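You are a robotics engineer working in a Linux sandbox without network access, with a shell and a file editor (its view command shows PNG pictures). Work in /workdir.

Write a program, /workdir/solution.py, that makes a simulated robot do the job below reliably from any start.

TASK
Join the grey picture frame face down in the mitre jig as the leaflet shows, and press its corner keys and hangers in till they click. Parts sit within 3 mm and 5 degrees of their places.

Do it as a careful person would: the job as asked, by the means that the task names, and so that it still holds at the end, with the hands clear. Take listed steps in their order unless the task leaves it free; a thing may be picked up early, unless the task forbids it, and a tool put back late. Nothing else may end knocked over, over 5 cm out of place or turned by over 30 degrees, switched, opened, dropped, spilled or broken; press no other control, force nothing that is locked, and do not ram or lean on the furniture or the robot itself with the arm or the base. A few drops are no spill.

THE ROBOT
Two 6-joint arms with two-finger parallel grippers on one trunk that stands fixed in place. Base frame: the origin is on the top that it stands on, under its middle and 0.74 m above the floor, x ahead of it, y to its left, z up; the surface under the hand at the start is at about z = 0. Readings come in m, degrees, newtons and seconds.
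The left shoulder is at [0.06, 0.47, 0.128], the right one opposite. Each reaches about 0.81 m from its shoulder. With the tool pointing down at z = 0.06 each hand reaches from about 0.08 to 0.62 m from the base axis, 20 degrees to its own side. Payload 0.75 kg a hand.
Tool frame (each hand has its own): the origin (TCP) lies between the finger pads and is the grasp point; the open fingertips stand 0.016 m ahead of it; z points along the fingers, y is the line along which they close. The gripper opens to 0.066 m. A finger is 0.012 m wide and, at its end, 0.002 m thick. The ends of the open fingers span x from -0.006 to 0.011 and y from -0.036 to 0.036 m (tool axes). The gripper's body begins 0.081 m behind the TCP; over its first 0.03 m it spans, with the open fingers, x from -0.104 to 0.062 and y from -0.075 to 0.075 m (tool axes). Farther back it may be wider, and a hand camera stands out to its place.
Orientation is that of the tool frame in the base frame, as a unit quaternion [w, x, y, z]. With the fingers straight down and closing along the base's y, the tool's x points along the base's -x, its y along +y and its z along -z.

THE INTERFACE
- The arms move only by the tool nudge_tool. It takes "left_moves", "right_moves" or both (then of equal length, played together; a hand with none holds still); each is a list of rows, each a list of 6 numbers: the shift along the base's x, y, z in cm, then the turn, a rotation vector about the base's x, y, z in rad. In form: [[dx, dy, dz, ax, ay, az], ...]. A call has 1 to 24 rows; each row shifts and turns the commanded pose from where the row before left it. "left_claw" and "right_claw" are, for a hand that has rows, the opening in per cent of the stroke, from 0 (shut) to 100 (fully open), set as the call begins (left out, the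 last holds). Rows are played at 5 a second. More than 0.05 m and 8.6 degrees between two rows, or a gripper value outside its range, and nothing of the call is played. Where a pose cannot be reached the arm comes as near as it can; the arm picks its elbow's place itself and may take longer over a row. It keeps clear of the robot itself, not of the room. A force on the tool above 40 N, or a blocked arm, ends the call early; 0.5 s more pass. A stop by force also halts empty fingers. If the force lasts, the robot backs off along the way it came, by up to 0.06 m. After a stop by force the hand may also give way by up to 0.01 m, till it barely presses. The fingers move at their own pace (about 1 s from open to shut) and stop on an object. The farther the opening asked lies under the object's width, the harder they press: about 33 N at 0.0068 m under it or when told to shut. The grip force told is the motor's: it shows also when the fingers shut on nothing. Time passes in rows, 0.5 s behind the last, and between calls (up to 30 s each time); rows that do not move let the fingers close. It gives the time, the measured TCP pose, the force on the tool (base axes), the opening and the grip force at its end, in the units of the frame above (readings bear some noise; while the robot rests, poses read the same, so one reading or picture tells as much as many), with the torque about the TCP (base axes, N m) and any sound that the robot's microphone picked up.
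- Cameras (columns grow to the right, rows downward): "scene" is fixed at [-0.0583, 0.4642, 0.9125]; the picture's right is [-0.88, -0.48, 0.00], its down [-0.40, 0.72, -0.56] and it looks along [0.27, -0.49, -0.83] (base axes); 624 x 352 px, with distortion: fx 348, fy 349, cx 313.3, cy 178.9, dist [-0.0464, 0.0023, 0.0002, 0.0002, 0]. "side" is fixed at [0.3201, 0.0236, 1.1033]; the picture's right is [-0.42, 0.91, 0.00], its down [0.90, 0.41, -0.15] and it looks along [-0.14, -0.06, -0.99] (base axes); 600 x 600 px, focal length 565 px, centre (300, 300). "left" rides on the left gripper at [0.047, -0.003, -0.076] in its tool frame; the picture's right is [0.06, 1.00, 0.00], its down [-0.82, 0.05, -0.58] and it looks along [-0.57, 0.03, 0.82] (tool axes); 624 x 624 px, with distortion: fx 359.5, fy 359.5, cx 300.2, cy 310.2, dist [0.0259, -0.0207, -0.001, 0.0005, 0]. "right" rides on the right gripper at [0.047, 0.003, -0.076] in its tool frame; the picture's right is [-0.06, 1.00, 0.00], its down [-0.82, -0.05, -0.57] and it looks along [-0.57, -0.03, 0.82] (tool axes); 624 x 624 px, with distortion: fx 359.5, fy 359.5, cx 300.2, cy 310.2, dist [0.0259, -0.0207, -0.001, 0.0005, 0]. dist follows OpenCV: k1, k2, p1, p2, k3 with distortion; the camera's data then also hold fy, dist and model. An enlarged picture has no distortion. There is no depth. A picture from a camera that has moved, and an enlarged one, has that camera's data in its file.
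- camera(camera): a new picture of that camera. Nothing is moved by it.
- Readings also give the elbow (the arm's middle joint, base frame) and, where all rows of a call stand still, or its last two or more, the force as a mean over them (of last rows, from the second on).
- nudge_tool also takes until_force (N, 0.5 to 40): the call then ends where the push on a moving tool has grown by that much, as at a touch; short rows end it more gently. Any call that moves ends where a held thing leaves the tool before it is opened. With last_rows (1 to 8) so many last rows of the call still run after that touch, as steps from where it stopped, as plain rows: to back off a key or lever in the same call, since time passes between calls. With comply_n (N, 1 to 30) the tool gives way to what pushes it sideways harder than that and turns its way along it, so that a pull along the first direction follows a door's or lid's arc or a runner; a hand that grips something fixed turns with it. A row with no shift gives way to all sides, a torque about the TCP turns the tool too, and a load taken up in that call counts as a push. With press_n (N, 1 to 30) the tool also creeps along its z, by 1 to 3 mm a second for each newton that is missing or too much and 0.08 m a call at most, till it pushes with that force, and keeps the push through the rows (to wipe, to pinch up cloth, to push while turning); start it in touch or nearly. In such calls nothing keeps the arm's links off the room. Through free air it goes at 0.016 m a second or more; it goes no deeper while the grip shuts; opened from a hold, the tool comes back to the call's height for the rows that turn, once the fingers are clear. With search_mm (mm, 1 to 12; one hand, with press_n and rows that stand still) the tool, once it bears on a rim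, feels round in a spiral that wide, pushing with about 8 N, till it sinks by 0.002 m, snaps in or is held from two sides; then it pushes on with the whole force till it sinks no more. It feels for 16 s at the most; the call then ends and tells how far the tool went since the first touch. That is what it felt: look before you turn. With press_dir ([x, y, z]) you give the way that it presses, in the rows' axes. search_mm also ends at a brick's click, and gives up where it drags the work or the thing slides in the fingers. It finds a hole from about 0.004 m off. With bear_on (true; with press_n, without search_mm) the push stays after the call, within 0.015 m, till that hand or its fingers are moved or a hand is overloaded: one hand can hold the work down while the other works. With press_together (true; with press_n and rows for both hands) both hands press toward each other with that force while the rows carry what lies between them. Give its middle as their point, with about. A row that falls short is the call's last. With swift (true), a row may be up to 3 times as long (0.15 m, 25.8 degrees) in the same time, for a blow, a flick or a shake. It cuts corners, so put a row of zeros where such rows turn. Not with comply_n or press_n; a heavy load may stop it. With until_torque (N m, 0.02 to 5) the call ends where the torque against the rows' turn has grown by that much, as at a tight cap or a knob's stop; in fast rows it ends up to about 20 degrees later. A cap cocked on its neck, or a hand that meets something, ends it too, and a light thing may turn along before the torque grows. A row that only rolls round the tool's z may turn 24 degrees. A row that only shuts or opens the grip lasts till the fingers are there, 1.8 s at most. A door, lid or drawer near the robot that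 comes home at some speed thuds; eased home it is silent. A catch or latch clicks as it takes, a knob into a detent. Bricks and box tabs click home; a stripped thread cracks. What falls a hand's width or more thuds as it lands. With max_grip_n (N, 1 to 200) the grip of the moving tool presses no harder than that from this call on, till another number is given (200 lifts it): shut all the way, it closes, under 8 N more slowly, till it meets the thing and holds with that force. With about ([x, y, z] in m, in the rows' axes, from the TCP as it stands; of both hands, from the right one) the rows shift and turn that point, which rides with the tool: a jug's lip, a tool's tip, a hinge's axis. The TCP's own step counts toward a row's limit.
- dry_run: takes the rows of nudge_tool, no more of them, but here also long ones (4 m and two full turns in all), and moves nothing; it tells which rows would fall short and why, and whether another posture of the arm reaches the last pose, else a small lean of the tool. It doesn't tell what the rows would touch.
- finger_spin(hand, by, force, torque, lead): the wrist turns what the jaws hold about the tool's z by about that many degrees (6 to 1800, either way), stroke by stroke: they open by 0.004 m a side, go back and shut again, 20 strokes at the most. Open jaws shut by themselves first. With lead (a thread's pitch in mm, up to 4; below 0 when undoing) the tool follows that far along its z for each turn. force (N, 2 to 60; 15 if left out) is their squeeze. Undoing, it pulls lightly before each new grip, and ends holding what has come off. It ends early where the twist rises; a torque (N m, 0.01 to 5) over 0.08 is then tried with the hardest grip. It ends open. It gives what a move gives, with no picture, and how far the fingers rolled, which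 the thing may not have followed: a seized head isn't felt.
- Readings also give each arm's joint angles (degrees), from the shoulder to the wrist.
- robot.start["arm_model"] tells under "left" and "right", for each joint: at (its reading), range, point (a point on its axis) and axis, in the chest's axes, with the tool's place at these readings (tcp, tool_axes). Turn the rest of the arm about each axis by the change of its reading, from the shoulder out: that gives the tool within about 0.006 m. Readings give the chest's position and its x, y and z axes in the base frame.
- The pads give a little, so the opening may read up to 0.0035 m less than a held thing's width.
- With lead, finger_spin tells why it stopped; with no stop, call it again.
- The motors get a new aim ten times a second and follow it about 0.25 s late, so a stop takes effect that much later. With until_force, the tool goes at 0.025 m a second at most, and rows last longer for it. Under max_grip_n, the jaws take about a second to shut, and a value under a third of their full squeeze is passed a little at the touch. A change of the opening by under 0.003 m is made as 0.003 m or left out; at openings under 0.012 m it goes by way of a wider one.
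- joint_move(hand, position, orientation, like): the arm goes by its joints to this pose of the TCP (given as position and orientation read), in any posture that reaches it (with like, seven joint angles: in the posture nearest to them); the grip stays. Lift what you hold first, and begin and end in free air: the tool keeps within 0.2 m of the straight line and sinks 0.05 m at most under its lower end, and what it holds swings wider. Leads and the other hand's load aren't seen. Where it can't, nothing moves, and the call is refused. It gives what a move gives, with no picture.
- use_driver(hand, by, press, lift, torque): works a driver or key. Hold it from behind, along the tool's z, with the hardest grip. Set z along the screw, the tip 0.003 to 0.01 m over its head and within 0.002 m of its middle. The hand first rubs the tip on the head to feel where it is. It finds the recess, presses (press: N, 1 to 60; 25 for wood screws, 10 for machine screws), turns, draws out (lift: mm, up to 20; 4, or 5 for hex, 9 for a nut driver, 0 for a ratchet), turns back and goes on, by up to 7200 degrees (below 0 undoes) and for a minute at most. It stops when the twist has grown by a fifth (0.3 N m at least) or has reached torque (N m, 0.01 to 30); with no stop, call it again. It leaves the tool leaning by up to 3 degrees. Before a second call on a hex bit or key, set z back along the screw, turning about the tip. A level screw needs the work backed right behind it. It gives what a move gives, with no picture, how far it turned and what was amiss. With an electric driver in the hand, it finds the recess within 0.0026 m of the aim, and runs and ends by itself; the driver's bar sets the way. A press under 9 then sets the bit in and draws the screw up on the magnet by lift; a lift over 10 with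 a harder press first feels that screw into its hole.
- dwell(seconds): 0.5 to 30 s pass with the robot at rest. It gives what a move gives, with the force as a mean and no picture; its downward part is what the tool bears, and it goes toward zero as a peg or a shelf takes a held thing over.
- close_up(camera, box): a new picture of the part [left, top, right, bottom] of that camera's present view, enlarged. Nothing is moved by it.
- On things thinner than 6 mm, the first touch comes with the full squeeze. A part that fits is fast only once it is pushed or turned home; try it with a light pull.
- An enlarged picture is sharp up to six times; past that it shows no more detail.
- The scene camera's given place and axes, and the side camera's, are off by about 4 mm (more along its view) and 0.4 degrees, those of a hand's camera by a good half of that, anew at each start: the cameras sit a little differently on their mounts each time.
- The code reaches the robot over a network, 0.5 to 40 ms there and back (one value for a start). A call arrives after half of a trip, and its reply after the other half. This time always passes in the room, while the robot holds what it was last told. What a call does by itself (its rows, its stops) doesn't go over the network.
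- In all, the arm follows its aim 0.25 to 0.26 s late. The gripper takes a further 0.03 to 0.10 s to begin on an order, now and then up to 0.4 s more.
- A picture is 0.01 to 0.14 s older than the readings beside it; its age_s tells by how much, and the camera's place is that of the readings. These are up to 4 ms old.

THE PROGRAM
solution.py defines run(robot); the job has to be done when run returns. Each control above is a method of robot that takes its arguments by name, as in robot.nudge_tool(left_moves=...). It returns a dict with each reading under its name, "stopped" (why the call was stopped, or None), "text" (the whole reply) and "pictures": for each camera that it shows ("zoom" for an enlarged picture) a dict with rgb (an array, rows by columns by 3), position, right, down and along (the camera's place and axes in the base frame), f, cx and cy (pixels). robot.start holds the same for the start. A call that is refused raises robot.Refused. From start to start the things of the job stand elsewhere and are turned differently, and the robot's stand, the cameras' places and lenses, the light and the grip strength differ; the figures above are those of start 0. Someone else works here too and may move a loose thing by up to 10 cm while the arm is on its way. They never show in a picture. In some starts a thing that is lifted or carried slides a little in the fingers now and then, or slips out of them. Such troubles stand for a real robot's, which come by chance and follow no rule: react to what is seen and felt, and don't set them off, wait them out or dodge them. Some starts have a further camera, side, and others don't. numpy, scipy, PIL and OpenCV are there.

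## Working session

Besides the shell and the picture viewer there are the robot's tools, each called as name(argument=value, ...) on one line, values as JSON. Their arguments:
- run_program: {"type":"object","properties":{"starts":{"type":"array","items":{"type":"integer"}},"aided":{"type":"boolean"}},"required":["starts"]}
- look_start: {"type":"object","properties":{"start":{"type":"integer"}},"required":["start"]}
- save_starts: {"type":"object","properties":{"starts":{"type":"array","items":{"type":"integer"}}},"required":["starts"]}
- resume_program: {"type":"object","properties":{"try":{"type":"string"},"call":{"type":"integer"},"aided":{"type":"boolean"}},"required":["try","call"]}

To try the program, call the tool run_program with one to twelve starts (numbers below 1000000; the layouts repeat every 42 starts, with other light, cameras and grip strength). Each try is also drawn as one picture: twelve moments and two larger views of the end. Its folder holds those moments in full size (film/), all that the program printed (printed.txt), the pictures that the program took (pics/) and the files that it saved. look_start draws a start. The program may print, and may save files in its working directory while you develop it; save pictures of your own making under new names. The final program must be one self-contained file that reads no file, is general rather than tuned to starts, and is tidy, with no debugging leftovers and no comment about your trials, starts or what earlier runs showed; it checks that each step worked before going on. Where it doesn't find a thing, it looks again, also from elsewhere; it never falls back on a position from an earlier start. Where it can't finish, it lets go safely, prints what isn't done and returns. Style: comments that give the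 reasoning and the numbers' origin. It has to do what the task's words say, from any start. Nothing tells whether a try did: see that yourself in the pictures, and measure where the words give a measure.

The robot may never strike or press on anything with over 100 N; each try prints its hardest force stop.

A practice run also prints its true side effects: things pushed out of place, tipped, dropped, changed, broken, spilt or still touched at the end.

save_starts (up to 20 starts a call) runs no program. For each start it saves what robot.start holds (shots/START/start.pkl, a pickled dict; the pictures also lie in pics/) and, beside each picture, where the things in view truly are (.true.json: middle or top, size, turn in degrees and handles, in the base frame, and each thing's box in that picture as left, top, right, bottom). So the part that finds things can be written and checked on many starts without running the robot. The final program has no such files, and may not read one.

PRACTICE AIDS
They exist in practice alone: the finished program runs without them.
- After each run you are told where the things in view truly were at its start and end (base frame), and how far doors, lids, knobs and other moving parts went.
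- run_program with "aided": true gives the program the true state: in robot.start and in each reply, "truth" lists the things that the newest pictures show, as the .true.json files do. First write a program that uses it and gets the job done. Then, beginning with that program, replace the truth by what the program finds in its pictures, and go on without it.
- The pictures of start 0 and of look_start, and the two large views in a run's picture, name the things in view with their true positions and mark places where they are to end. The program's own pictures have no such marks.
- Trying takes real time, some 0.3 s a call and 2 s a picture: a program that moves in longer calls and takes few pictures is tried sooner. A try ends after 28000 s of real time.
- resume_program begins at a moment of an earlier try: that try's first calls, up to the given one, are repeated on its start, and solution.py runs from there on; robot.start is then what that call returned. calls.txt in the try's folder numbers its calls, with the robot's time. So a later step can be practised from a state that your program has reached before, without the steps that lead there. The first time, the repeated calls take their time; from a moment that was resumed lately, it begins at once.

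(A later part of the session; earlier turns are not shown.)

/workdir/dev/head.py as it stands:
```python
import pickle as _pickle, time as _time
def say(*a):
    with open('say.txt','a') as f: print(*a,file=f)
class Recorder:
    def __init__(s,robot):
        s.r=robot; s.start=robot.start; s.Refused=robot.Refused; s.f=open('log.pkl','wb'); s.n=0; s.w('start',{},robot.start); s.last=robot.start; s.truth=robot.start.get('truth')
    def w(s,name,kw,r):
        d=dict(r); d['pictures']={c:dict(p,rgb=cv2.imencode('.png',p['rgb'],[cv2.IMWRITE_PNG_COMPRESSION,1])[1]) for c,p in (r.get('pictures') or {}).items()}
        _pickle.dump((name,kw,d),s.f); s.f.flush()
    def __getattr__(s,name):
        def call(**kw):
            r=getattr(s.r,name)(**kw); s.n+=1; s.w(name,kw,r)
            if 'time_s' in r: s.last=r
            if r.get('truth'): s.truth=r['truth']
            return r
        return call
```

View /workdir/dev/m.png

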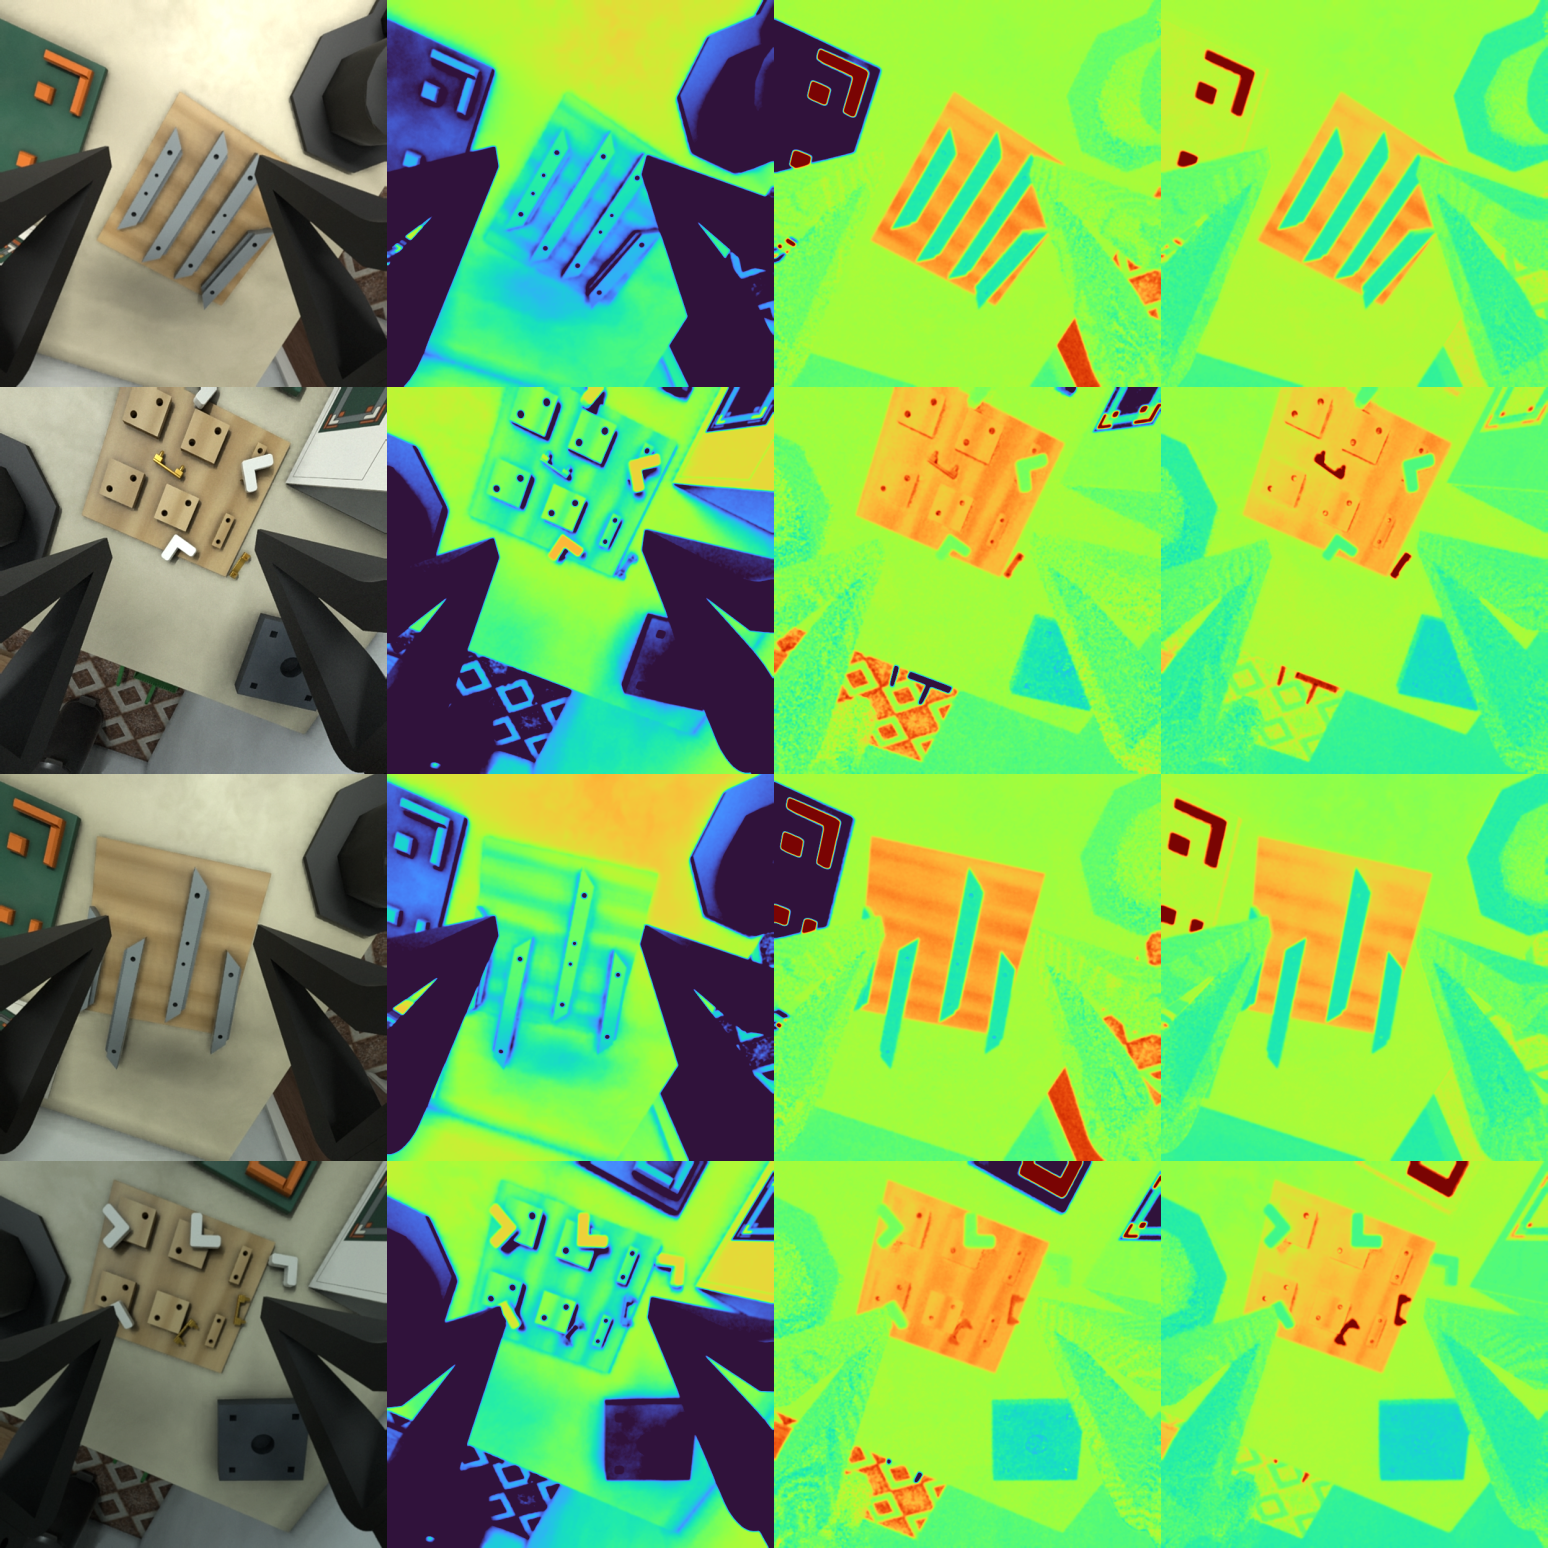

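```bash
cd /workdir; ls; wc -l src/* dev/*.py; cat build.py; cat src/00* src/10_geometry.py src/20_shapes.py
```

```text
build.py
dev
pics
runs
shots
solution.py
src
src_old
start0
   94 src/10_geometry.py
   89 src/20_shapes.py
   84 src/25_models.py
  161 src/30_vision.py
   61 src/40_chain.py
   80 src/45_calibration.py
   49 src/47_relief.py
  153 src/50_arm.py
   24 dev/dbg.py
   26 dev/e_noise.py
   27 dev/e_survey.py
   16 dev/head.py
   51 dev/lib0.py
   10 dev/log.py
   14 dev/mont.py
   21 dev/rect.py
   13 dev/sheet.py
   10 dev/show.py
   24 dev/t_cal.py
   12 dev/t_cal2.py
   32 dev/t_col.py
   21 dev/t_fin.py
   12 dev/t_fin2.py
   30 dev/t_fin3.py
   28 dev/t_fin4.py
   13 dev/t_fin5.py
   23 dev/t_fr.py
   23 dev/t_fr2.py
   34 dev/t_id.py
   12 dev/t_id2.py
   17 dev/t_id3.py
   14 dev/t_id4.py
   37 dev/t_jig.py
   13 dev/t_jig2.py
   14 dev/t_k4.py
   38 dev/t_kf.py
   15 dev/t_kf2.py
   31 dev/t_kin.py
   11 dev/t_kin2.py
   49 dev/t_kin3.py
   22 dev/t_obs.py
   67 dev/t_parts.py
   24 dev/t_parts2.py
   12 dev/tab.py
   11 dev/tune.py
 1622 total
import sys,glob,re
src=''.join(open(f).read() for f in sorted(glob.glob('/workdir/src/*.py')))
if len(sys.argv)>1:
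    src+='\n\n'+open('/workdir/dev/head.py').read()+open('/workdir/dev/'+sys.argv[1]+'.py').read()
else:
    src=''.join(l for l in src.splitlines(True) if not l.rstrip().endswith('#DBG'))
compile(src,'solution.py','exec'); open('/workdir/solution.py','w').write(src); print(len(src.splitlines()),'lines')
import itertools

import cv2
import numpy as np
from scipy.linalg import block_diag
from scipy.spatial import ConvexHull
from scipy.spatial.transform import Rotation

MM = 1e-3
DEG = np.pi / 180
X, Y, Z = np.eye(3)


class Trouble(Exception):
    """A step did not work; the job looks again and takes it up from what it finds."""


# ----------------------------------------------------------------------------- rigid motions
# A pose is a 4 x 4 matrix. A small change of it is (shift, rotation vector) in its own frame.

def norm(v):
    return np.linalg.norm(v, axis=-1)


def unit(v):
    return v / norm(v)[..., None]


def rot(vector):
    return cv2.Rodrigues(np.asarray(vector, float))[0]


def about(axis, angles):
    """Rotation matrices about one axis, for an array of angles."""
    K, angles = skew(axis), np.asarray(angles)[..., None, None]
    return np.eye(3) + np.sin(angles) * K + (1 - np.cos(angles)) * (K @ K)


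def rotvec(matrix):
    return Rotation.from_matrix(matrix[:3, :3]).as_rotvec()


def angle(matrix):
    return np.arccos(np.clip((np.trace(matrix[:3, :3]) - 1) / 2, -1, 1))


def pose(position=(0, 0, 0), rotation=np.eye(3)):
    T = np.zeros(np.broadcast_shapes(np.shape(position)[:-1], rotation.shape[:-2]) + (4, 4))
    T[..., :3, :3], T[..., :3, 3], T[..., 3, 3] = rotation, position, 1
    return T


def placed(x, y, z, yaw=0):
    """A level pose, from millimetres and degrees."""
    return pose(np.array([x, y, z]) * MM, about(Z, yaw * DEG))


def inv(T):
    return pose(-T[:3, :3].T @ T[:3, 3], T[:3, :3].T)


def apply(T, points):
    points = np.asarray(points)
    return points @ T[..., :3, :3].swapaxes(-1, -2) + (T[..., None, :3, 3] if T.ndim > 2 else T[:3, 3])


def shifted(T, shift):
    return pose(T[..., :3, 3] + shift, T[..., :3, :3])


def motion(change):
    return pose(change[:3], rot(change[3:]))


def difference(T, reference):
    """The change that takes reference to T."""
    D = inv(reference) @ T
    return np.r_[D[:3, 3], rotvec(D)]


def skew(v):
    return np.array([[0, -v[2], v[1]], [v[2], 0, -v[0]], [-v[1], v[0], 0]])


def adjoint(T):
    """Carries a small change from T's own frame to the frame that T is given in."""
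    R = T[:3, :3]
    return np.block([[R, skew(T[:3, 3]) @ R], [np.zeros((3, 3)), R]])


def spread(shift, turn, frame=np.eye(4)):
    """Covariance of a pose that is unsure by so many mm and degrees along and about frame's axes."""
    A = adjoint(frame) * np.r_[np.ones(3) * shift * MM, np.ones(3) * turn * DEG]
    return A @ A.T


# ----------------------------------------------------------------------------- shapes

class Shape:
    """A union of convex solids (in mm), with points strung along its edges to match to pictures.

    The bulk solids hide things and are in the way like the others, but their edges aren't used."""

    def __init__(self, solids, spacing, holes=(), bulk=()):
        self.solids = [np.asarray(s, float) * MM for s in (*solids, *bulk)]
        self.count, self.faces, rows = len(solids), [], []
        for index, corners in enumerate(self.solids):
            hull = ConvexHull(corners)
            self.faces.append(np.unique(hull.equations.round(7), axis=0))
            for i, j in ((i, j) for i, near in enumerate(hull.neighbors) for j in near if i < j):
                n1, n2 = hull.equations[[i, j], :3]
                if n1 @ n2 < 0.9999 and index < self.count:
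                    a, b = corners[np.intersect1d(hull.simplices[i], hull.simplices[j])]
                    count = max(1, round(norm(b - a) / (spacing * MM)))
                    rows += [[*(a + (b - a) * (k + 0.5) / count), *unit(b - a), *n1, *n2]
                             for k in range(count)]
        self.planes = np.vstack(self.faces)
        self.first = np.cumsum([0] + [len(f) for f in self.faces[:-1]])
        self.corners = np.vstack(self.solids)
        self.middle = (self.corners.min(0) + self.corners.max(0)) / 2
        self.radius = norm(self.corners - self.middle).max()
        self.holes = np.reshape([place for place, _ in holes], (-1, 3)) * MM
        rows = np.array(rows)
        rims = [[(x + radius * np.cos(a)) * MM, (y + radius * np.sin(a)) * MM, z * MM,
                 -np.sin(a), np.cos(a), 0, *Z, *Z]
                for (x, y, z), radius in holes for a in np.arange(20) * np.pi / 10]
        rows = np.vstack([rows[self._real_edges(rows)], *rims])
        self.points, self.tangents, self.n1, self.n2 = np.split(rows, 4, axis=1)
        # The facets that stand for a round surface show only where they form the outline.
        self.smooth = (self.n1 * self.n2).sum(1) > np.cos(25 * DEG)
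        self.smooth[len(rows) - len(rims):] = False

    def _real_edges(self, rows):
        """Drops edge points buried in another solid, and seams where two solids lie flush."""
        points, tangents, n1, n2 = np.split(rows, 4, axis=1)
        keep = self.distance(points) > -0.01 * MM
        for own, other in ((n1, n2), (n2, n1)):
            onward = np.cross(tangents, own)
            beyond = points + 0.3 * MM * onward * np.sign((onward * other).sum(1))[:, None]
            keep &= ~((self.distance(beyond - 0.01 * MM * own) < 0)
                      & (self.distance(beyond + 0.01 * MM * own) > 0))
        once = np.unique(points.round(5), axis=0, return_index=True)[1]
        return keep & np.isin(np.arange(len(rows)), once)

    def distance(self, points):
        """Signed distance from the surface; beside an edge it errs on the near side."""
        heights = points @ self.planes[:, :3].T + self.planes[:, 3]
        return np.maximum.reduceat(heights, self.first, axis=-1).min(-1)

    def hides(self, eye, points, bulk=True):
        """Which points have the shape between themselves and the eye."""
        sight = points - eye
        hidden = norm(np.cross(unit(sight), self.middle - eye)) < self.radius + 2 * MM
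        if hidden.any():
            height = self.planes[:, :3] @ eye + self.planes[:, 3] + 0.05 * MM
            slope = sight[hidden] @ self.planes[:, :3].T + 1e-12
            crossing = -height / slope
            enter = np.maximum.reduceat(np.where(slope < 0, crossing, 0), self.first, axis=1)
            leave = np.minimum.reduceat(np.where(slope > 0, crossing, 1), self.first, axis=1)
            met = np.maximum(enter, 0) < np.minimum(leave, 1)
            hidden[hidden] = met[:, :None if bulk else self.count].any(1)
        return hidden


def box(x, y, z):
    return list(itertools.product(x, y, z))


def prism(outline, z):
    return [(x, y, h) for x, y in outline for h in z]


def turned(x, y, profile):
    """A round solid about a vertical line; profile lists (radius, z)."""
    return [(x + r * np.cos(a), y + r * np.sin(a), z)
            for r, z in profile for a in np.arange(16) * np.pi / 8]


def rounded(width, depth, r):
    """The outline of a rectangle from the origin, with round corners."""
    centres = (width - r, depth - r), (r, depth - r), (r, r), (width - r, r)
    return [(x + r * np.cos(a), y + r * np.sin(a))
            for k, (x, y) in enumerate(centres) for a in (k + np.arange(5) / 4) * np.pi / 2]cat: 'src/00*': No such file or directory
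```

```bash
cd /workdir; cat src/25_models.py src/30_vision.py
```

```text
# ----------------------------------------------------------------------------- the things
# All sizes are in mm, measured by fitting these shapes to enlarged pictures of the things.

SIGNS = list(itertools.product((1, -1), (1, -1)))


def moulding(length, drilled):
    """x runs along it, y towards the rebate, and z = 0 is its back, where the holes are."""
    def mitred(y0, y1):
        return [(s * (length / 2 - 14 - y), y) for s in (1, -1) for y in (y0, y1)]
    holes = [((s * (length / 2 - 36), -3, 0), 3.75) for s in (1, -1)]
    holes += [((s * 16, -3, 0), 2.7) for s in (1, -1) if drilled]
    return Shape([prism(mitred(-14, 8), (-20, 0)), prism(mitred(8, 14), (-20, -8))], 2.5, holes)


def stop(x, y, top):
    """One of the jig's orange stops; its chamfer leads a moulding in from 2.5 mm off."""
    (x0, x1), (y0, y1) = sorted(x), sorted(y)
    return box(x, y, (14, top - 4)) + box((x0 + 2.5, x1 - 2.5), (y0 + 2.5, y1 - 2.5), (top,))


JIG = Shape([s for a, b in SIGNS for s in (stop((a * 90.4, a * 102.4), (b * 70.4, b * 132.4), 27),
                                           stop((a * 40.4, a * 90.4), (b * 120.4, b * 132.4), 27),
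                                           stop((a * 39.4, a * 61.4), (b * 69.4, b * 91.4), 24))],
            3, bulk=[box((-115, 115), (-145, 145), (0, 14))])

# The leaflet's steps 2 to 5: name, shape, and place in the jig, with the long edge outward.
MOULDINGS = [("drilled long moulding", moulding(240, True), placed(76, 0, 34, 90)),
             ("plain long moulding", moulding(240, False), placed(-76, 0, 34, -90)),
             ("drilled short moulding", moulding(180, True), placed(0, 106, 34, 180)),
             ("plain short moulding", moulding(180, False), placed(0, -106, 34, 0))]

# A key's origin is its outer corner, a hanger's its middle; z = 0 rests on the frame's back.
# The key's edges are bevelled, so its outline is that of a body 0.45 mm thinner each way.
KEY_PINS, HANGER_PINS = np.array([(32, 7, 0), (7, 32, 0)]), np.array([(16, 0, 0), (-16, 0, 0)])
KEY = Shape([prism(rounded(39, 14, 3.75), (0.45, 8.55)), prism(rounded(14, 39, 3.75), (0.45, 8.55)),
             *(turned(x, y, [(3.45, 0.45), (3.45, -6.2), (2.5, -8.7)]) for x, y, _ in KEY_PINS)], 1.3)
HANGER = Shape([box((-21, 21), (-4.8, 4.8), (6.25, 8.3)),
                *(box((s * 21, s * 11.2), (-4.8, 4.8), (0, 6.25)) for s in (1, -1)),
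                *(turned(x, y, [(2.4, 0), (2.4, -6.1), (1.3, -8.6)]) for x, y, _ in HANGER_PINS)], 1.2)

MOULDING_BOARD = Shape([box((-135, 135), (-125, 125), (0, 6))], 4)
KEY_BLOCKS, HANGER_BLOCKS = list(itertools.product((8, -72), (57.5, -38))), [(80.5, 55), (80.5, -40)]
FITTINGS_BOARD = Shape(
    [box((-115, 115), (-100, 100), (0, 6)),
     *(box((x - 24, x + 24), (y - 24, y + 24), (6, 17)) for x, y in KEY_BLOCKS),
     *(box((x - 7, x + 7), (y - 24, y + 24), (6, 17)) for x, y in HANGER_BLOCKS)], 3,
    [*(((x + s, y + s, 17), 4.2) for x, y in KEY_BLOCKS for s in (12.5, -12.5)),
     *(((x, y + s, 17), 3.2) for x, y in HANGER_BLOCKS for s in (16, -16))])

# The leaflet's origin is the middle of its foot; it leans back by 30 degrees.
LEAFLET = Shape([[(x + back, y, z) for x, z in ((0, 1), (152, 265)) for back in (0, 2) for y in (-210, 210)]], 6)

# The robot's own standing parts, in the base frame: the camera pole's foot and the arms' bases.
STANDS = Shape([turned(0, 0, [(55, 0), (55, 45), (35, 130)]),
                *(turned(60, y, profile) for y in (470, -470)
                  for profile in ([(110, 0), (110, 15)], [(65, 0), (65, 190)]))], 20)

# The hand's frame has the tool's axes, and its origin midway between the two fingertips.
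TIP = placed(3, 0, 16)
STROKE = 66 * MM
# The cameras' given places in the tool's frame.
MOUNTS = {"left": pose(np.array([47, -2.8, -76]) * MM, rot(np.array([-28.08, -26.44, 83.63]) * DEG)),
          "right": pose(np.array([47, 2.8, -76]) * MM, rot(np.array([-26.88, -28.54, 90.22]) * DEG))}


def finger(side):
    """A wedge, 10 mm wide at its tip; side is the sign of its y."""
    def section(back):
        return box((-5 - 0.357 * back, 5 + 0.196 * back),
                   (side * 0.098 * back, side * (1.66 + 0.448 * back)), (-back,))
    across = side * 6, side * 33
    return section(0) + section(66), box((-25, 20), across, (-54,)) + box((-28, 30), across, (-66, -84))


def fingers(opening):
    return [np.add(solid, (0, side * opening / MM / 2, 0)) for side in (1, -1) for solid in finger(side)]


# The rest of the hand: the fingers' rail, the camera, the housing opposite it, and the wrist.
HAND_BODY = [box((-30, 28), (-75, 75), (-97, -118)), box((35, 59), (-14, 14), (-84, -110)),
             box((-107, -30), (-24, 24), (-108, -150)), box((-38, 32), (-35, 35), (-118, -240))]


# ----------------------------------------------------------------------------- pictures

# Brightness, red over green and green over blue. Taken of logarithms, a shadow only shifts the
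# first, and a colour cast only shifts the other two.
TONES = np.float32([[1 / 3, 1 / 3, 1 / 3], [1, -1, 0], [0, 1, -1]])


class View:
    """A picture, freed of lens distortion."""

    def __init__(self, picture):
        rgb = picture["rgb"]
        self.f = picture["f"]
        self.centre = np.array([picture["cx"], picture["cy"]]) - 0.5
        self.valid = np.ones(rgb.shape[:2], np.uint8)
        if "dist" in picture:
            given, wanted = (np.array([[self.f, 0, self.centre[0]], [0, fy, self.centre[1]], [0, 0, 1]])
                             for fy in (picture["fy"], self.f))
            maps = cv2.initUndistortRectifyMap(given, np.asarray(picture["dist"]), None, wanted,
                                               rgb.shape[1::-1], cv2.CV_32FC1)
            rgb = cv2.remap(rgb, *maps, cv2.INTER_CUBIC, borderMode=cv2.BORDER_REPLICATE)
            self.valid = cv2.remap(self.valid, *maps, cv2.INTER_NEAREST)
        self.rgb = rgb
        axes = np.array([picture["right"], picture["down"], picture["along"]]).T
        self.pose = pose(picture["position"], Rotation.from_matrix(axes).as_matrix())
        self.soft = cv2.GaussianBlur(rgb.astype(np.float32), (0, 0), 0.7) + 8
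        self.tones = cv2.transform(np.log(self.soft), TONES)

    def project(self, points):
        """Pixels of points given in the camera's frame."""
        return points[..., :2] / np.maximum(points[..., 2:], 1e-3) * self.f + self.centre

    def rays(self, pixels):
        flat = (np.asarray(pixels, float) - self.centre) / self.f
        return np.concatenate([flat, np.ones_like(flat[..., :1])], -1)

    def shows(self, pixels):
        return sample(self.valid, pixels[:, None], cv2.INTER_NEAREST)[:, 0] > 0

    def silhouette(self, solids, T, grow=0):
        """The pixels covered by convex solids that stand at T in the camera's frame."""
        image = np.zeros_like(self.valid)
        for corners in solids:
            points = apply(T, corners)
            points = points[points[:, 2] > 0.005]
            if len(points) > 2:
                outline = cv2.convexHull((self.project(points) * 8).round().astype(np.int32))
                cv2.fillConvexPoly(image, outline, 1, shift=3)
        return cv2.dilate(image, np.ones((2 * grow + 1,) * 2)) > 0


def sample(image, pixels, how=cv2.INTER_LINEAR, border=cv2.BORDER_CONSTANT):
    return cv2.remap(image, pixels.astype(np.float32), None, how, borderMode=border)


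def visible_edges(view, shape, T, covers=(), outline=False):
    """The edge points of shape, at T in the camera's frame, that the picture should show.

    Gives their numbers, their pixels, and the edges' normals in the picture, pointing outward."""
    eye = inv(T)[:3, 3]
    sight = unit(eye - shape.points)
    f1, f2 = (sight * shape.n1).sum(1), (sight * shape.n2).sum(1)
    rim = f1 * f2 < 0
    index = np.flatnonzero((np.maximum(f1, f2) > 0.02) & (rim | ~(shape.smooth | outline)))
    if len(index):
        points = apply(T, shape.points[index])
        index = index[(points[:, 2] > 0.02) & view.shows(view.project(points))]
    index = index[~shape.hides(eye, shape.points[index])]
    for other, place in covers:
        relative = inv(place) @ T
        index = index[~other.hides(apply(relative, eye), apply(relative, shape.points[index]))]
    across = unit(np.cross(shape.tangents[index], sight[index]))
    across *= np.where((across * (shape.n1 + shape.n2)[index]).sum(1) < 0, -1, 1)[:, None]
    if outline:
        beside = shape.points[index] + 0.4 * MM * across
        free = ~shape.hides(eye, eye + 2 * (beside - eye), bulk=False)
        index, across = index[free], across[free]
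    pixels, ahead, outside = (view.project(apply(T, shape.points[index] + 1e-5 * step))
                              for step in (0, shape.tangents[index], across))
    normals = unit((ahead - pixels)[:, ::-1] * [1, -1] + 1e-12)
    normals *= np.where((normals * (outside - pixels)).sum(1) < 0, -1, 1)[:, None]
    return index, pixels, normals


def edge_candidates(view, pixels, normals, reach, mask):
    """Offsets and weights of the picture's edges along each normal.

    With a mask, only steps from inside it to outside it count."""
    steps = np.arange(-reach - 1, reach + 2, dtype=float)
    line = pixels[:, None] + steps[:, None] * normals[:, None]
    sideways = (normals[:, ::-1] * [1, -1])[:, None]
    profile = sum(sample(view.soft if mask is None else mask, line + s * sideways,
                         border=cv2.BORDER_REPLICATE) for s in (-1.5, 0, 1.5)) / 3
    slope = np.gradient(profile, axis=1)
    if mask is None:
        # Hue counts double: shadows have none. 0.012 a pixel is about three times the grain.
        strength = np.sqrt((((slope / profile) @ TONES.T) ** 2) @ np.float32([1, 4, 4])) / 0.012
        # An edge lies where the plain values change fastest, not their logarithms.
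        steep = strength * profile.mean(2)
    else:
        steep = strength = np.maximum(-slope, 0) / 0.02
    before, here, after, strength = steep[:, :-2], steep[:, 1:-1], steep[:, 2:], strength[:, 1:-1]
    peak = (here > before) & (here >= after) & (strength > 1)
    peak &= sample(view.valid, line[:, 1:-1], cv2.INTER_NEAREST) > 0
    offsets = steps[1:-1] + 0.5 * (after - before) / np.maximum(2 * here - before - after, 1e-6) * peak
    weights = peak * strength ** 2 / (strength ** 2 + 9)
    best = np.argsort(-weights, axis=1)[:, :6]
    return np.take_along_axis(offsets, best, 1), np.take_along_axis(weights, best, 1)


class Fit:
    """A shape's pose in the camera's frame, its covariance, and how well the edges agree."""

    def __init__(self, T, cov, score=0.0, count=0):
        self.T, self.cov, self.score, self.count = T, cov, score, count


def edge_motion(view, T, points, normals):
    """How many pixels each edge point moves along its normal for a small change of the pose T."""
    inside = apply(T, points)
    pull = np.c_[normals, -(normals * inside[:, :2]).sum(1) / inside[:, 2]] * view.f / inside[:, 2:]
    pull = pull @ T[:3, :3]
    return np.c_[pull, np.cross(points, pull)]


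def fit_edges(view, shape, prior, cov, covers=(), mask=None):
    """Moves shape from its prior pose onto the picture's edges.

    Each point looks for its edge in a band as wide as the prior is unsure of it, and the bands
    narrow down to a pixel. While they are wide, only the outline of the colour mask is used."""
    T, stiffness = prior, np.linalg.inv(cov)
    index, _, normals = visible_edges(view, shape, T, covers)
    if len(index) < 8:
        return Fit(T, cov)
    J = edge_motion(view, T, shape.points[index], normals)
    unsure = np.sqrt(((J @ cov) * J).sum(1).mean())
    for band in np.geomspace(max(unsure, 2), 0.5, 2 + int(1.5 * np.log2(max(unsure, 2)))):
        coarse = mask is not None and band > 2
        index, pixels, normals = visible_edges(view, shape, T, covers, coarse)
        if len(index) < 8:
            return Fit(T, cov)
        J = edge_motion(view, T, shape.points[index], normals)
        width = np.hypot(0.9, band * np.sqrt(((J @ cov) * J).sum(1)) / unsure)
        offsets, weights = edge_candidates(view, pixels, normals, int(min(2.5 * width.max() + 2, 90)),
                                           mask if coarse else None)
        # Neighbouring points err alike, so all of them count as some sixty independent ones.
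        share = 1 / apply(T, shape.points[index])[:, 2]
        share /= share.sum()
        trust = share * min(len(index), 60) / (0.25 + 0.1 * width ** 2)
        away, change = difference(T, prior), np.zeros(6)
        for _ in range(8):
            match = weights * np.exp(-0.5 * ((offsets - (J @ change)[:, None]) / width[:, None]) ** 2)
            total = match.sum(1) + 1e-9
            goal = (match * offsets).sum(1) / total
            weighted = J.T * (trust * total / (total + 0.15))
            info = weighted @ J
            change = np.linalg.solve(info + stiffness, weighted @ goal - stiffness @ away)
        T = T @ motion(change)
    return Fit(T, np.linalg.inv(info + stiffness), share @ match.max(1), len(index))
```

```bash
cd /workdir; cat src/40_chain.py src/45_calibration.py src/47_relief.py
```

```text
# ----------------------------------------------------------------------------- an arm's geometry

class Chain:
    """Waist, shoulder, elbow and a three-axis wrist, sized from the robot's own description.

    The left arm is the right one's mirror image; here the angles of both count the same way."""

    def __init__(self, start, side):
        model = start["arm_model"][side]
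        _, shoulder, _, elbow, _, wrist, _ = np.array(model["point"])
        self.shoulder = shoulder + start["chest position"]
        self.upper, self.fore = norm(elbow - shoulder), norm(wrist - elbow)
        self.hand = norm(model["tcp"] - wrist)
        # The upper arm is cranked: at a reading of zero it leans forward by this much.
        outward = np.cross(model["axis"][1], Z) @ (elbow - shoulder)
        self.crank = np.arctan2(outward, (elbow - shoulder)[2]) - model["at"][1] * DEG
        self.limits = np.delete(model["range"], 2, axis=0) * DEG

    def links(self, q):
        """The tool's pose at joint angles q (one set or many), the elbow's place and the wrist's."""
        waist = about(Z, q[..., 0])
        elbow = self.shoulder + (waist @ about(Y, q[..., 1] + self.crank))[..., 2] * self.upper
        forearm = waist @ about(Y, q[..., 1] + q[..., 2])
        wrist = elbow + forearm[..., 2] * self.fore
        R = forearm @ about(Z, q[..., 3]) @ about(Y, q[..., 4]) @ about(Z, q[..., 5])
        return pose(wrist + R[..., 2] * self.hand, R), elbow, wrist

    def forward(self, q):
        return self.links(q)[0]

    def joints(self, T):
        """The elbow-up angles for a tool pose (or many); the arm is all but straight if it's too far."""
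        x, y, z = np.moveaxis(T[..., :3, 3] - T[..., :3, 2] * self.hand - self.shoulder, -1, 0)
        bend = np.arccos(np.clip((x * x + y * y + z * z - self.upper ** 2 - self.fore ** 2)
                                 / (2 * self.upper * self.fore), -1, 0.997))
        lean = np.arctan2(np.hypot(x, y), z) - np.arctan2(self.fore * np.sin(bend),
                                                          self.upper + self.fore * np.cos(bend))
        waist = np.arctan2(y, x)
        W = (about(Z, waist) @ about(Y, lean + bend)).swapaxes(-1, -2) @ T[..., :3, :3]
        return np.stack([waist, lean - self.crank, bend + self.crank, np.arctan2(W[..., 1, 2], W[..., 0, 2]),
                         np.arccos(np.clip(W[..., 2, 2], -1, 1)), np.arctan2(W[..., 2, 1], -W[..., 2, 0])], -1)

    def leverage(self, q):
        """How far (m) the arm's weight hangs out from the shoulder, the elbow and two wrist axes."""
        T, elbow, wrist = self.links(q)
        outward = about(Z, q[..., 0])[..., 0]
        forearm = about(Z, q[..., 0]) @ about(Y, q[..., 1] + q[..., 2])
        pitch_axis = (forearm @ about(Z, q[..., 3]))[..., 1]
        hang = 0.09 * T[..., :3, 2]
        turning = np.cross(hang, -Z)
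        return np.stack([((wrist + hang / 2 - self.shoulder) * outward).sum(-1),
                         ((wrist + hang / 2 - elbow) * outward).sum(-1),
                         (turning * forearm[..., 2]).sum(-1), (turning * pitch_axis).sum(-1)], -1)

    def strain(self, q):
        """A cost for postures near a limit, a straight elbow or a straight wrist; infinite at them."""
        room = np.minimum(q - self.limits[:, 0], self.limits[:, 1] - q).min(-1)
        room = np.minimum.reduce([room, q[..., 2] - self.crank - 4 * DEG, q[..., 4] - 12 * DEG])
        return np.where(room > 6 * DEG, (10 * DEG / np.maximum(room, DEG)) ** 2, np.inf)


# ----------------------------------------------------------------------------- where the cameras truly are

class Calibration:
    """A Kalman filter over each arm's errors and the place (x, y, yaw) of each landmark.

    An arm's errors are an offset of each joint, a sag under its own weight, the camera's seat on
    its mount, and a small wander for all else, which is forgotten as the hand moves on."""

    WANDER = np.r_[[0.5 * MM] * 3, [0.12 * DEG] * 3]
    DOUBT = np.r_[[3 * DEG] * 5, 5 * DEG, [3 * DEG] * 4, [2.5 * MM] * 3, [0.4 * DEG] * 3, WANDER]
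    LANDMARK_DOUBT = [30 * MM, 30 * MM, 8 * DEG]

    def __init__(self, chains):
        size = len(self.DOUBT)
        self.chains = chains
        self.slots = {side: slice(k * size, (k + 1) * size) for k, side in enumerate(chains)}
        self.state, self.doubt = np.zeros(size * len(chains)), np.tile(self.DOUBT, len(chains))
        self.seen_from = {}
        self.forget()

    def forget(self):
        """Keeps the estimates as a first guess, so that the same pictures can be gone through again."""
        self.cov = np.diag(self.doubt ** 2)

    def add(self, name, T):
        self.slots[name] = slice(len(self.state), len(self.state) + 3)
        self.state = np.r_[self.state, T[:2, 3], np.arctan2(T[1, 0], T[0, 0])]
        self.doubt = np.r_[self.doubt, self.LANDMARK_DOUBT]
        self.cov = block_diag(self.cov, np.diag(np.square(self.LANDMARK_DOUBT)))

    def landmark(self, name, state=None):
        x, y, yaw = (self.state if state is None else state)[self.slots[name]]
        return pose((x, y, 0), about(Z, yaw))

    def _errors(self, side, q, state):
        """What has to be added to the joint readings q, and the camera's pose in the tool's frame."""
        own = state[self.slots[side]]
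        sag = own[6:10] * self.chains[side].leverage(q + own[:6])
        return own[:6] + sag @ np.eye(6)[1:5], MOUNTS[side] @ motion(own[10:16] + own[16:])

    def camera(self, side, q, state=None):
        offsets, mount = self._errors(side, q, self.state if state is None else state)
        return self.chains[side].forward(q + offsets) @ mount

    def joints(self, side, camera):
        """The readings at which the camera has this pose (or many)."""
        q = true = self.chains[side].joints(camera @ inv(self._errors(side, np.zeros(6), self.state)[1]))
        for _ in range(2):
            q = true - self._errors(side, q, self.state)[0]
        return q

    def move(self, side, q):
        """Lets the wander fade: to a third over 0.1 m, with a radian counting as 0.2 m."""
        T = self.chains[side].forward(q)
        way = difference(T, self.seen_from.get(side, T))
        kept = np.exp(-(norm(way[:3]) + 0.2 * norm(way[3:])) / 0.1)
        wander = np.arange(self.slots[side].stop - 6, self.slots[side].stop)
        self.state[wander] *= kept
        self.cov[wander] *= kept
        self.cov[:, wander] *= kept
        self.cov[wander, wander] += (1 - kept ** 2) * self.WANDER ** 2
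        self.seen_from[side] = T

    def expect(self, side, q, name):
        """A landmark's pose in the camera's frame, its covariance, and its gain on the state."""
        def seen(state):
            return inv(self.camera(side, q, state)) @ self.landmark(name, state)
        T, H = seen(self.state), np.zeros((6, len(self.state)))
        for k in np.r_[self.slots[side], self.slots[name]]:
            H[:, k] = difference(seen(self.state + 1e-5 * (np.arange(len(self.state)) == k)), T) / 1e-5
        cov = H @ self.cov @ H.T + spread(0.3, 0.1)
        return T, cov, np.linalg.solve(cov, H @ self.cov).T

    def correct(self, expected, fit):
        T, cov, gain = expected
        self.state = self.state + gain @ difference(fit.T, T)
        self.cov = self.cov - gain @ (cov - fit.cov) @ gain.T
        self.cov = (self.cov + self.cov.T) / 2


# ----------------------------------------------------------------------------- what is in the way

class Relief:
    """The height of what stands on the table, on a 2 mm grid."""

    CELL, CORNER, SIZE = 2 * MM, np.array([-0.2, -0.85]), (500, 850)

    def __init__(self, things):
        self.heights = {0: np.zeros(self.SIZE, np.float32)}
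        for shape, T in things:
            for corners, faces in zip(shape.solids, shape.faces):
                corners, normals = apply(T, corners), faces[:, :3] @ T[:3, :3].T
                covered = np.zeros(self.SIZE, np.uint8)
                cv2.fillConvexPoly(covered, cv2.convexHull(self.cells(corners)[:, ::-1].copy()), 1)
                i, j = np.nonzero(covered)
                flat, up = np.c_[i, j] * self.CELL + self.CORNER, normals[:, 2] > 0.05
                top = (normals[up] @ T[:3, 3] - faces[up, 3] - flat @ normals[up, :2].T) / normals[up, 2]
                top = np.clip(top.min(1), corners[:, 2].min(), corners[:, 2].max())
                self.heights[0][i, j] = np.maximum(self.heights[0][i, j], top)

    def cells(self, points):
        cells = ((points[..., :2] - self.CORNER) / self.CELL).round().astype(np.int32)
        return np.clip(cells, 0, np.int32(self.SIZE) - 1)

    def under(self, points, margin=0):
        """The greatest height within margin (mm) of each point."""
        if margin not in self.heights:
            disc = cv2.getStructuringElement(cv2.MORPH_ELLIPSE, (margin + 1, margin + 1))
            self.heights[margin] = cv2.dilate(self.heights[0], disc)
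        cells = self.cells(points)
        return self.heights[margin][cells[..., 0], cells[..., 1]]

    def clearance(self, poses, points, margin):
        """How high the lowest of the points stays above the relief, at each pose."""
        points = apply(poses, points)
        return (points[..., 2] - self.under(points, margin)).min(-1)


FINGER, BODY = Shape(finger(1), 3), Shape(HAND_BODY, 18)


def hand_points(opening):
    """Points on the hand's edges: those on the last 30 mm of the fingers, and all the others."""
    one = np.vstack([FINGER.corners, FINGER.points]) + Y * opening / 2
    both = np.vstack([one, one * [1, -1, 1]])
    near = both[:, 2] > -30 * MM
    return both[near], np.vstack([both[~near][::4], BODY.corners, BODY.points])
```

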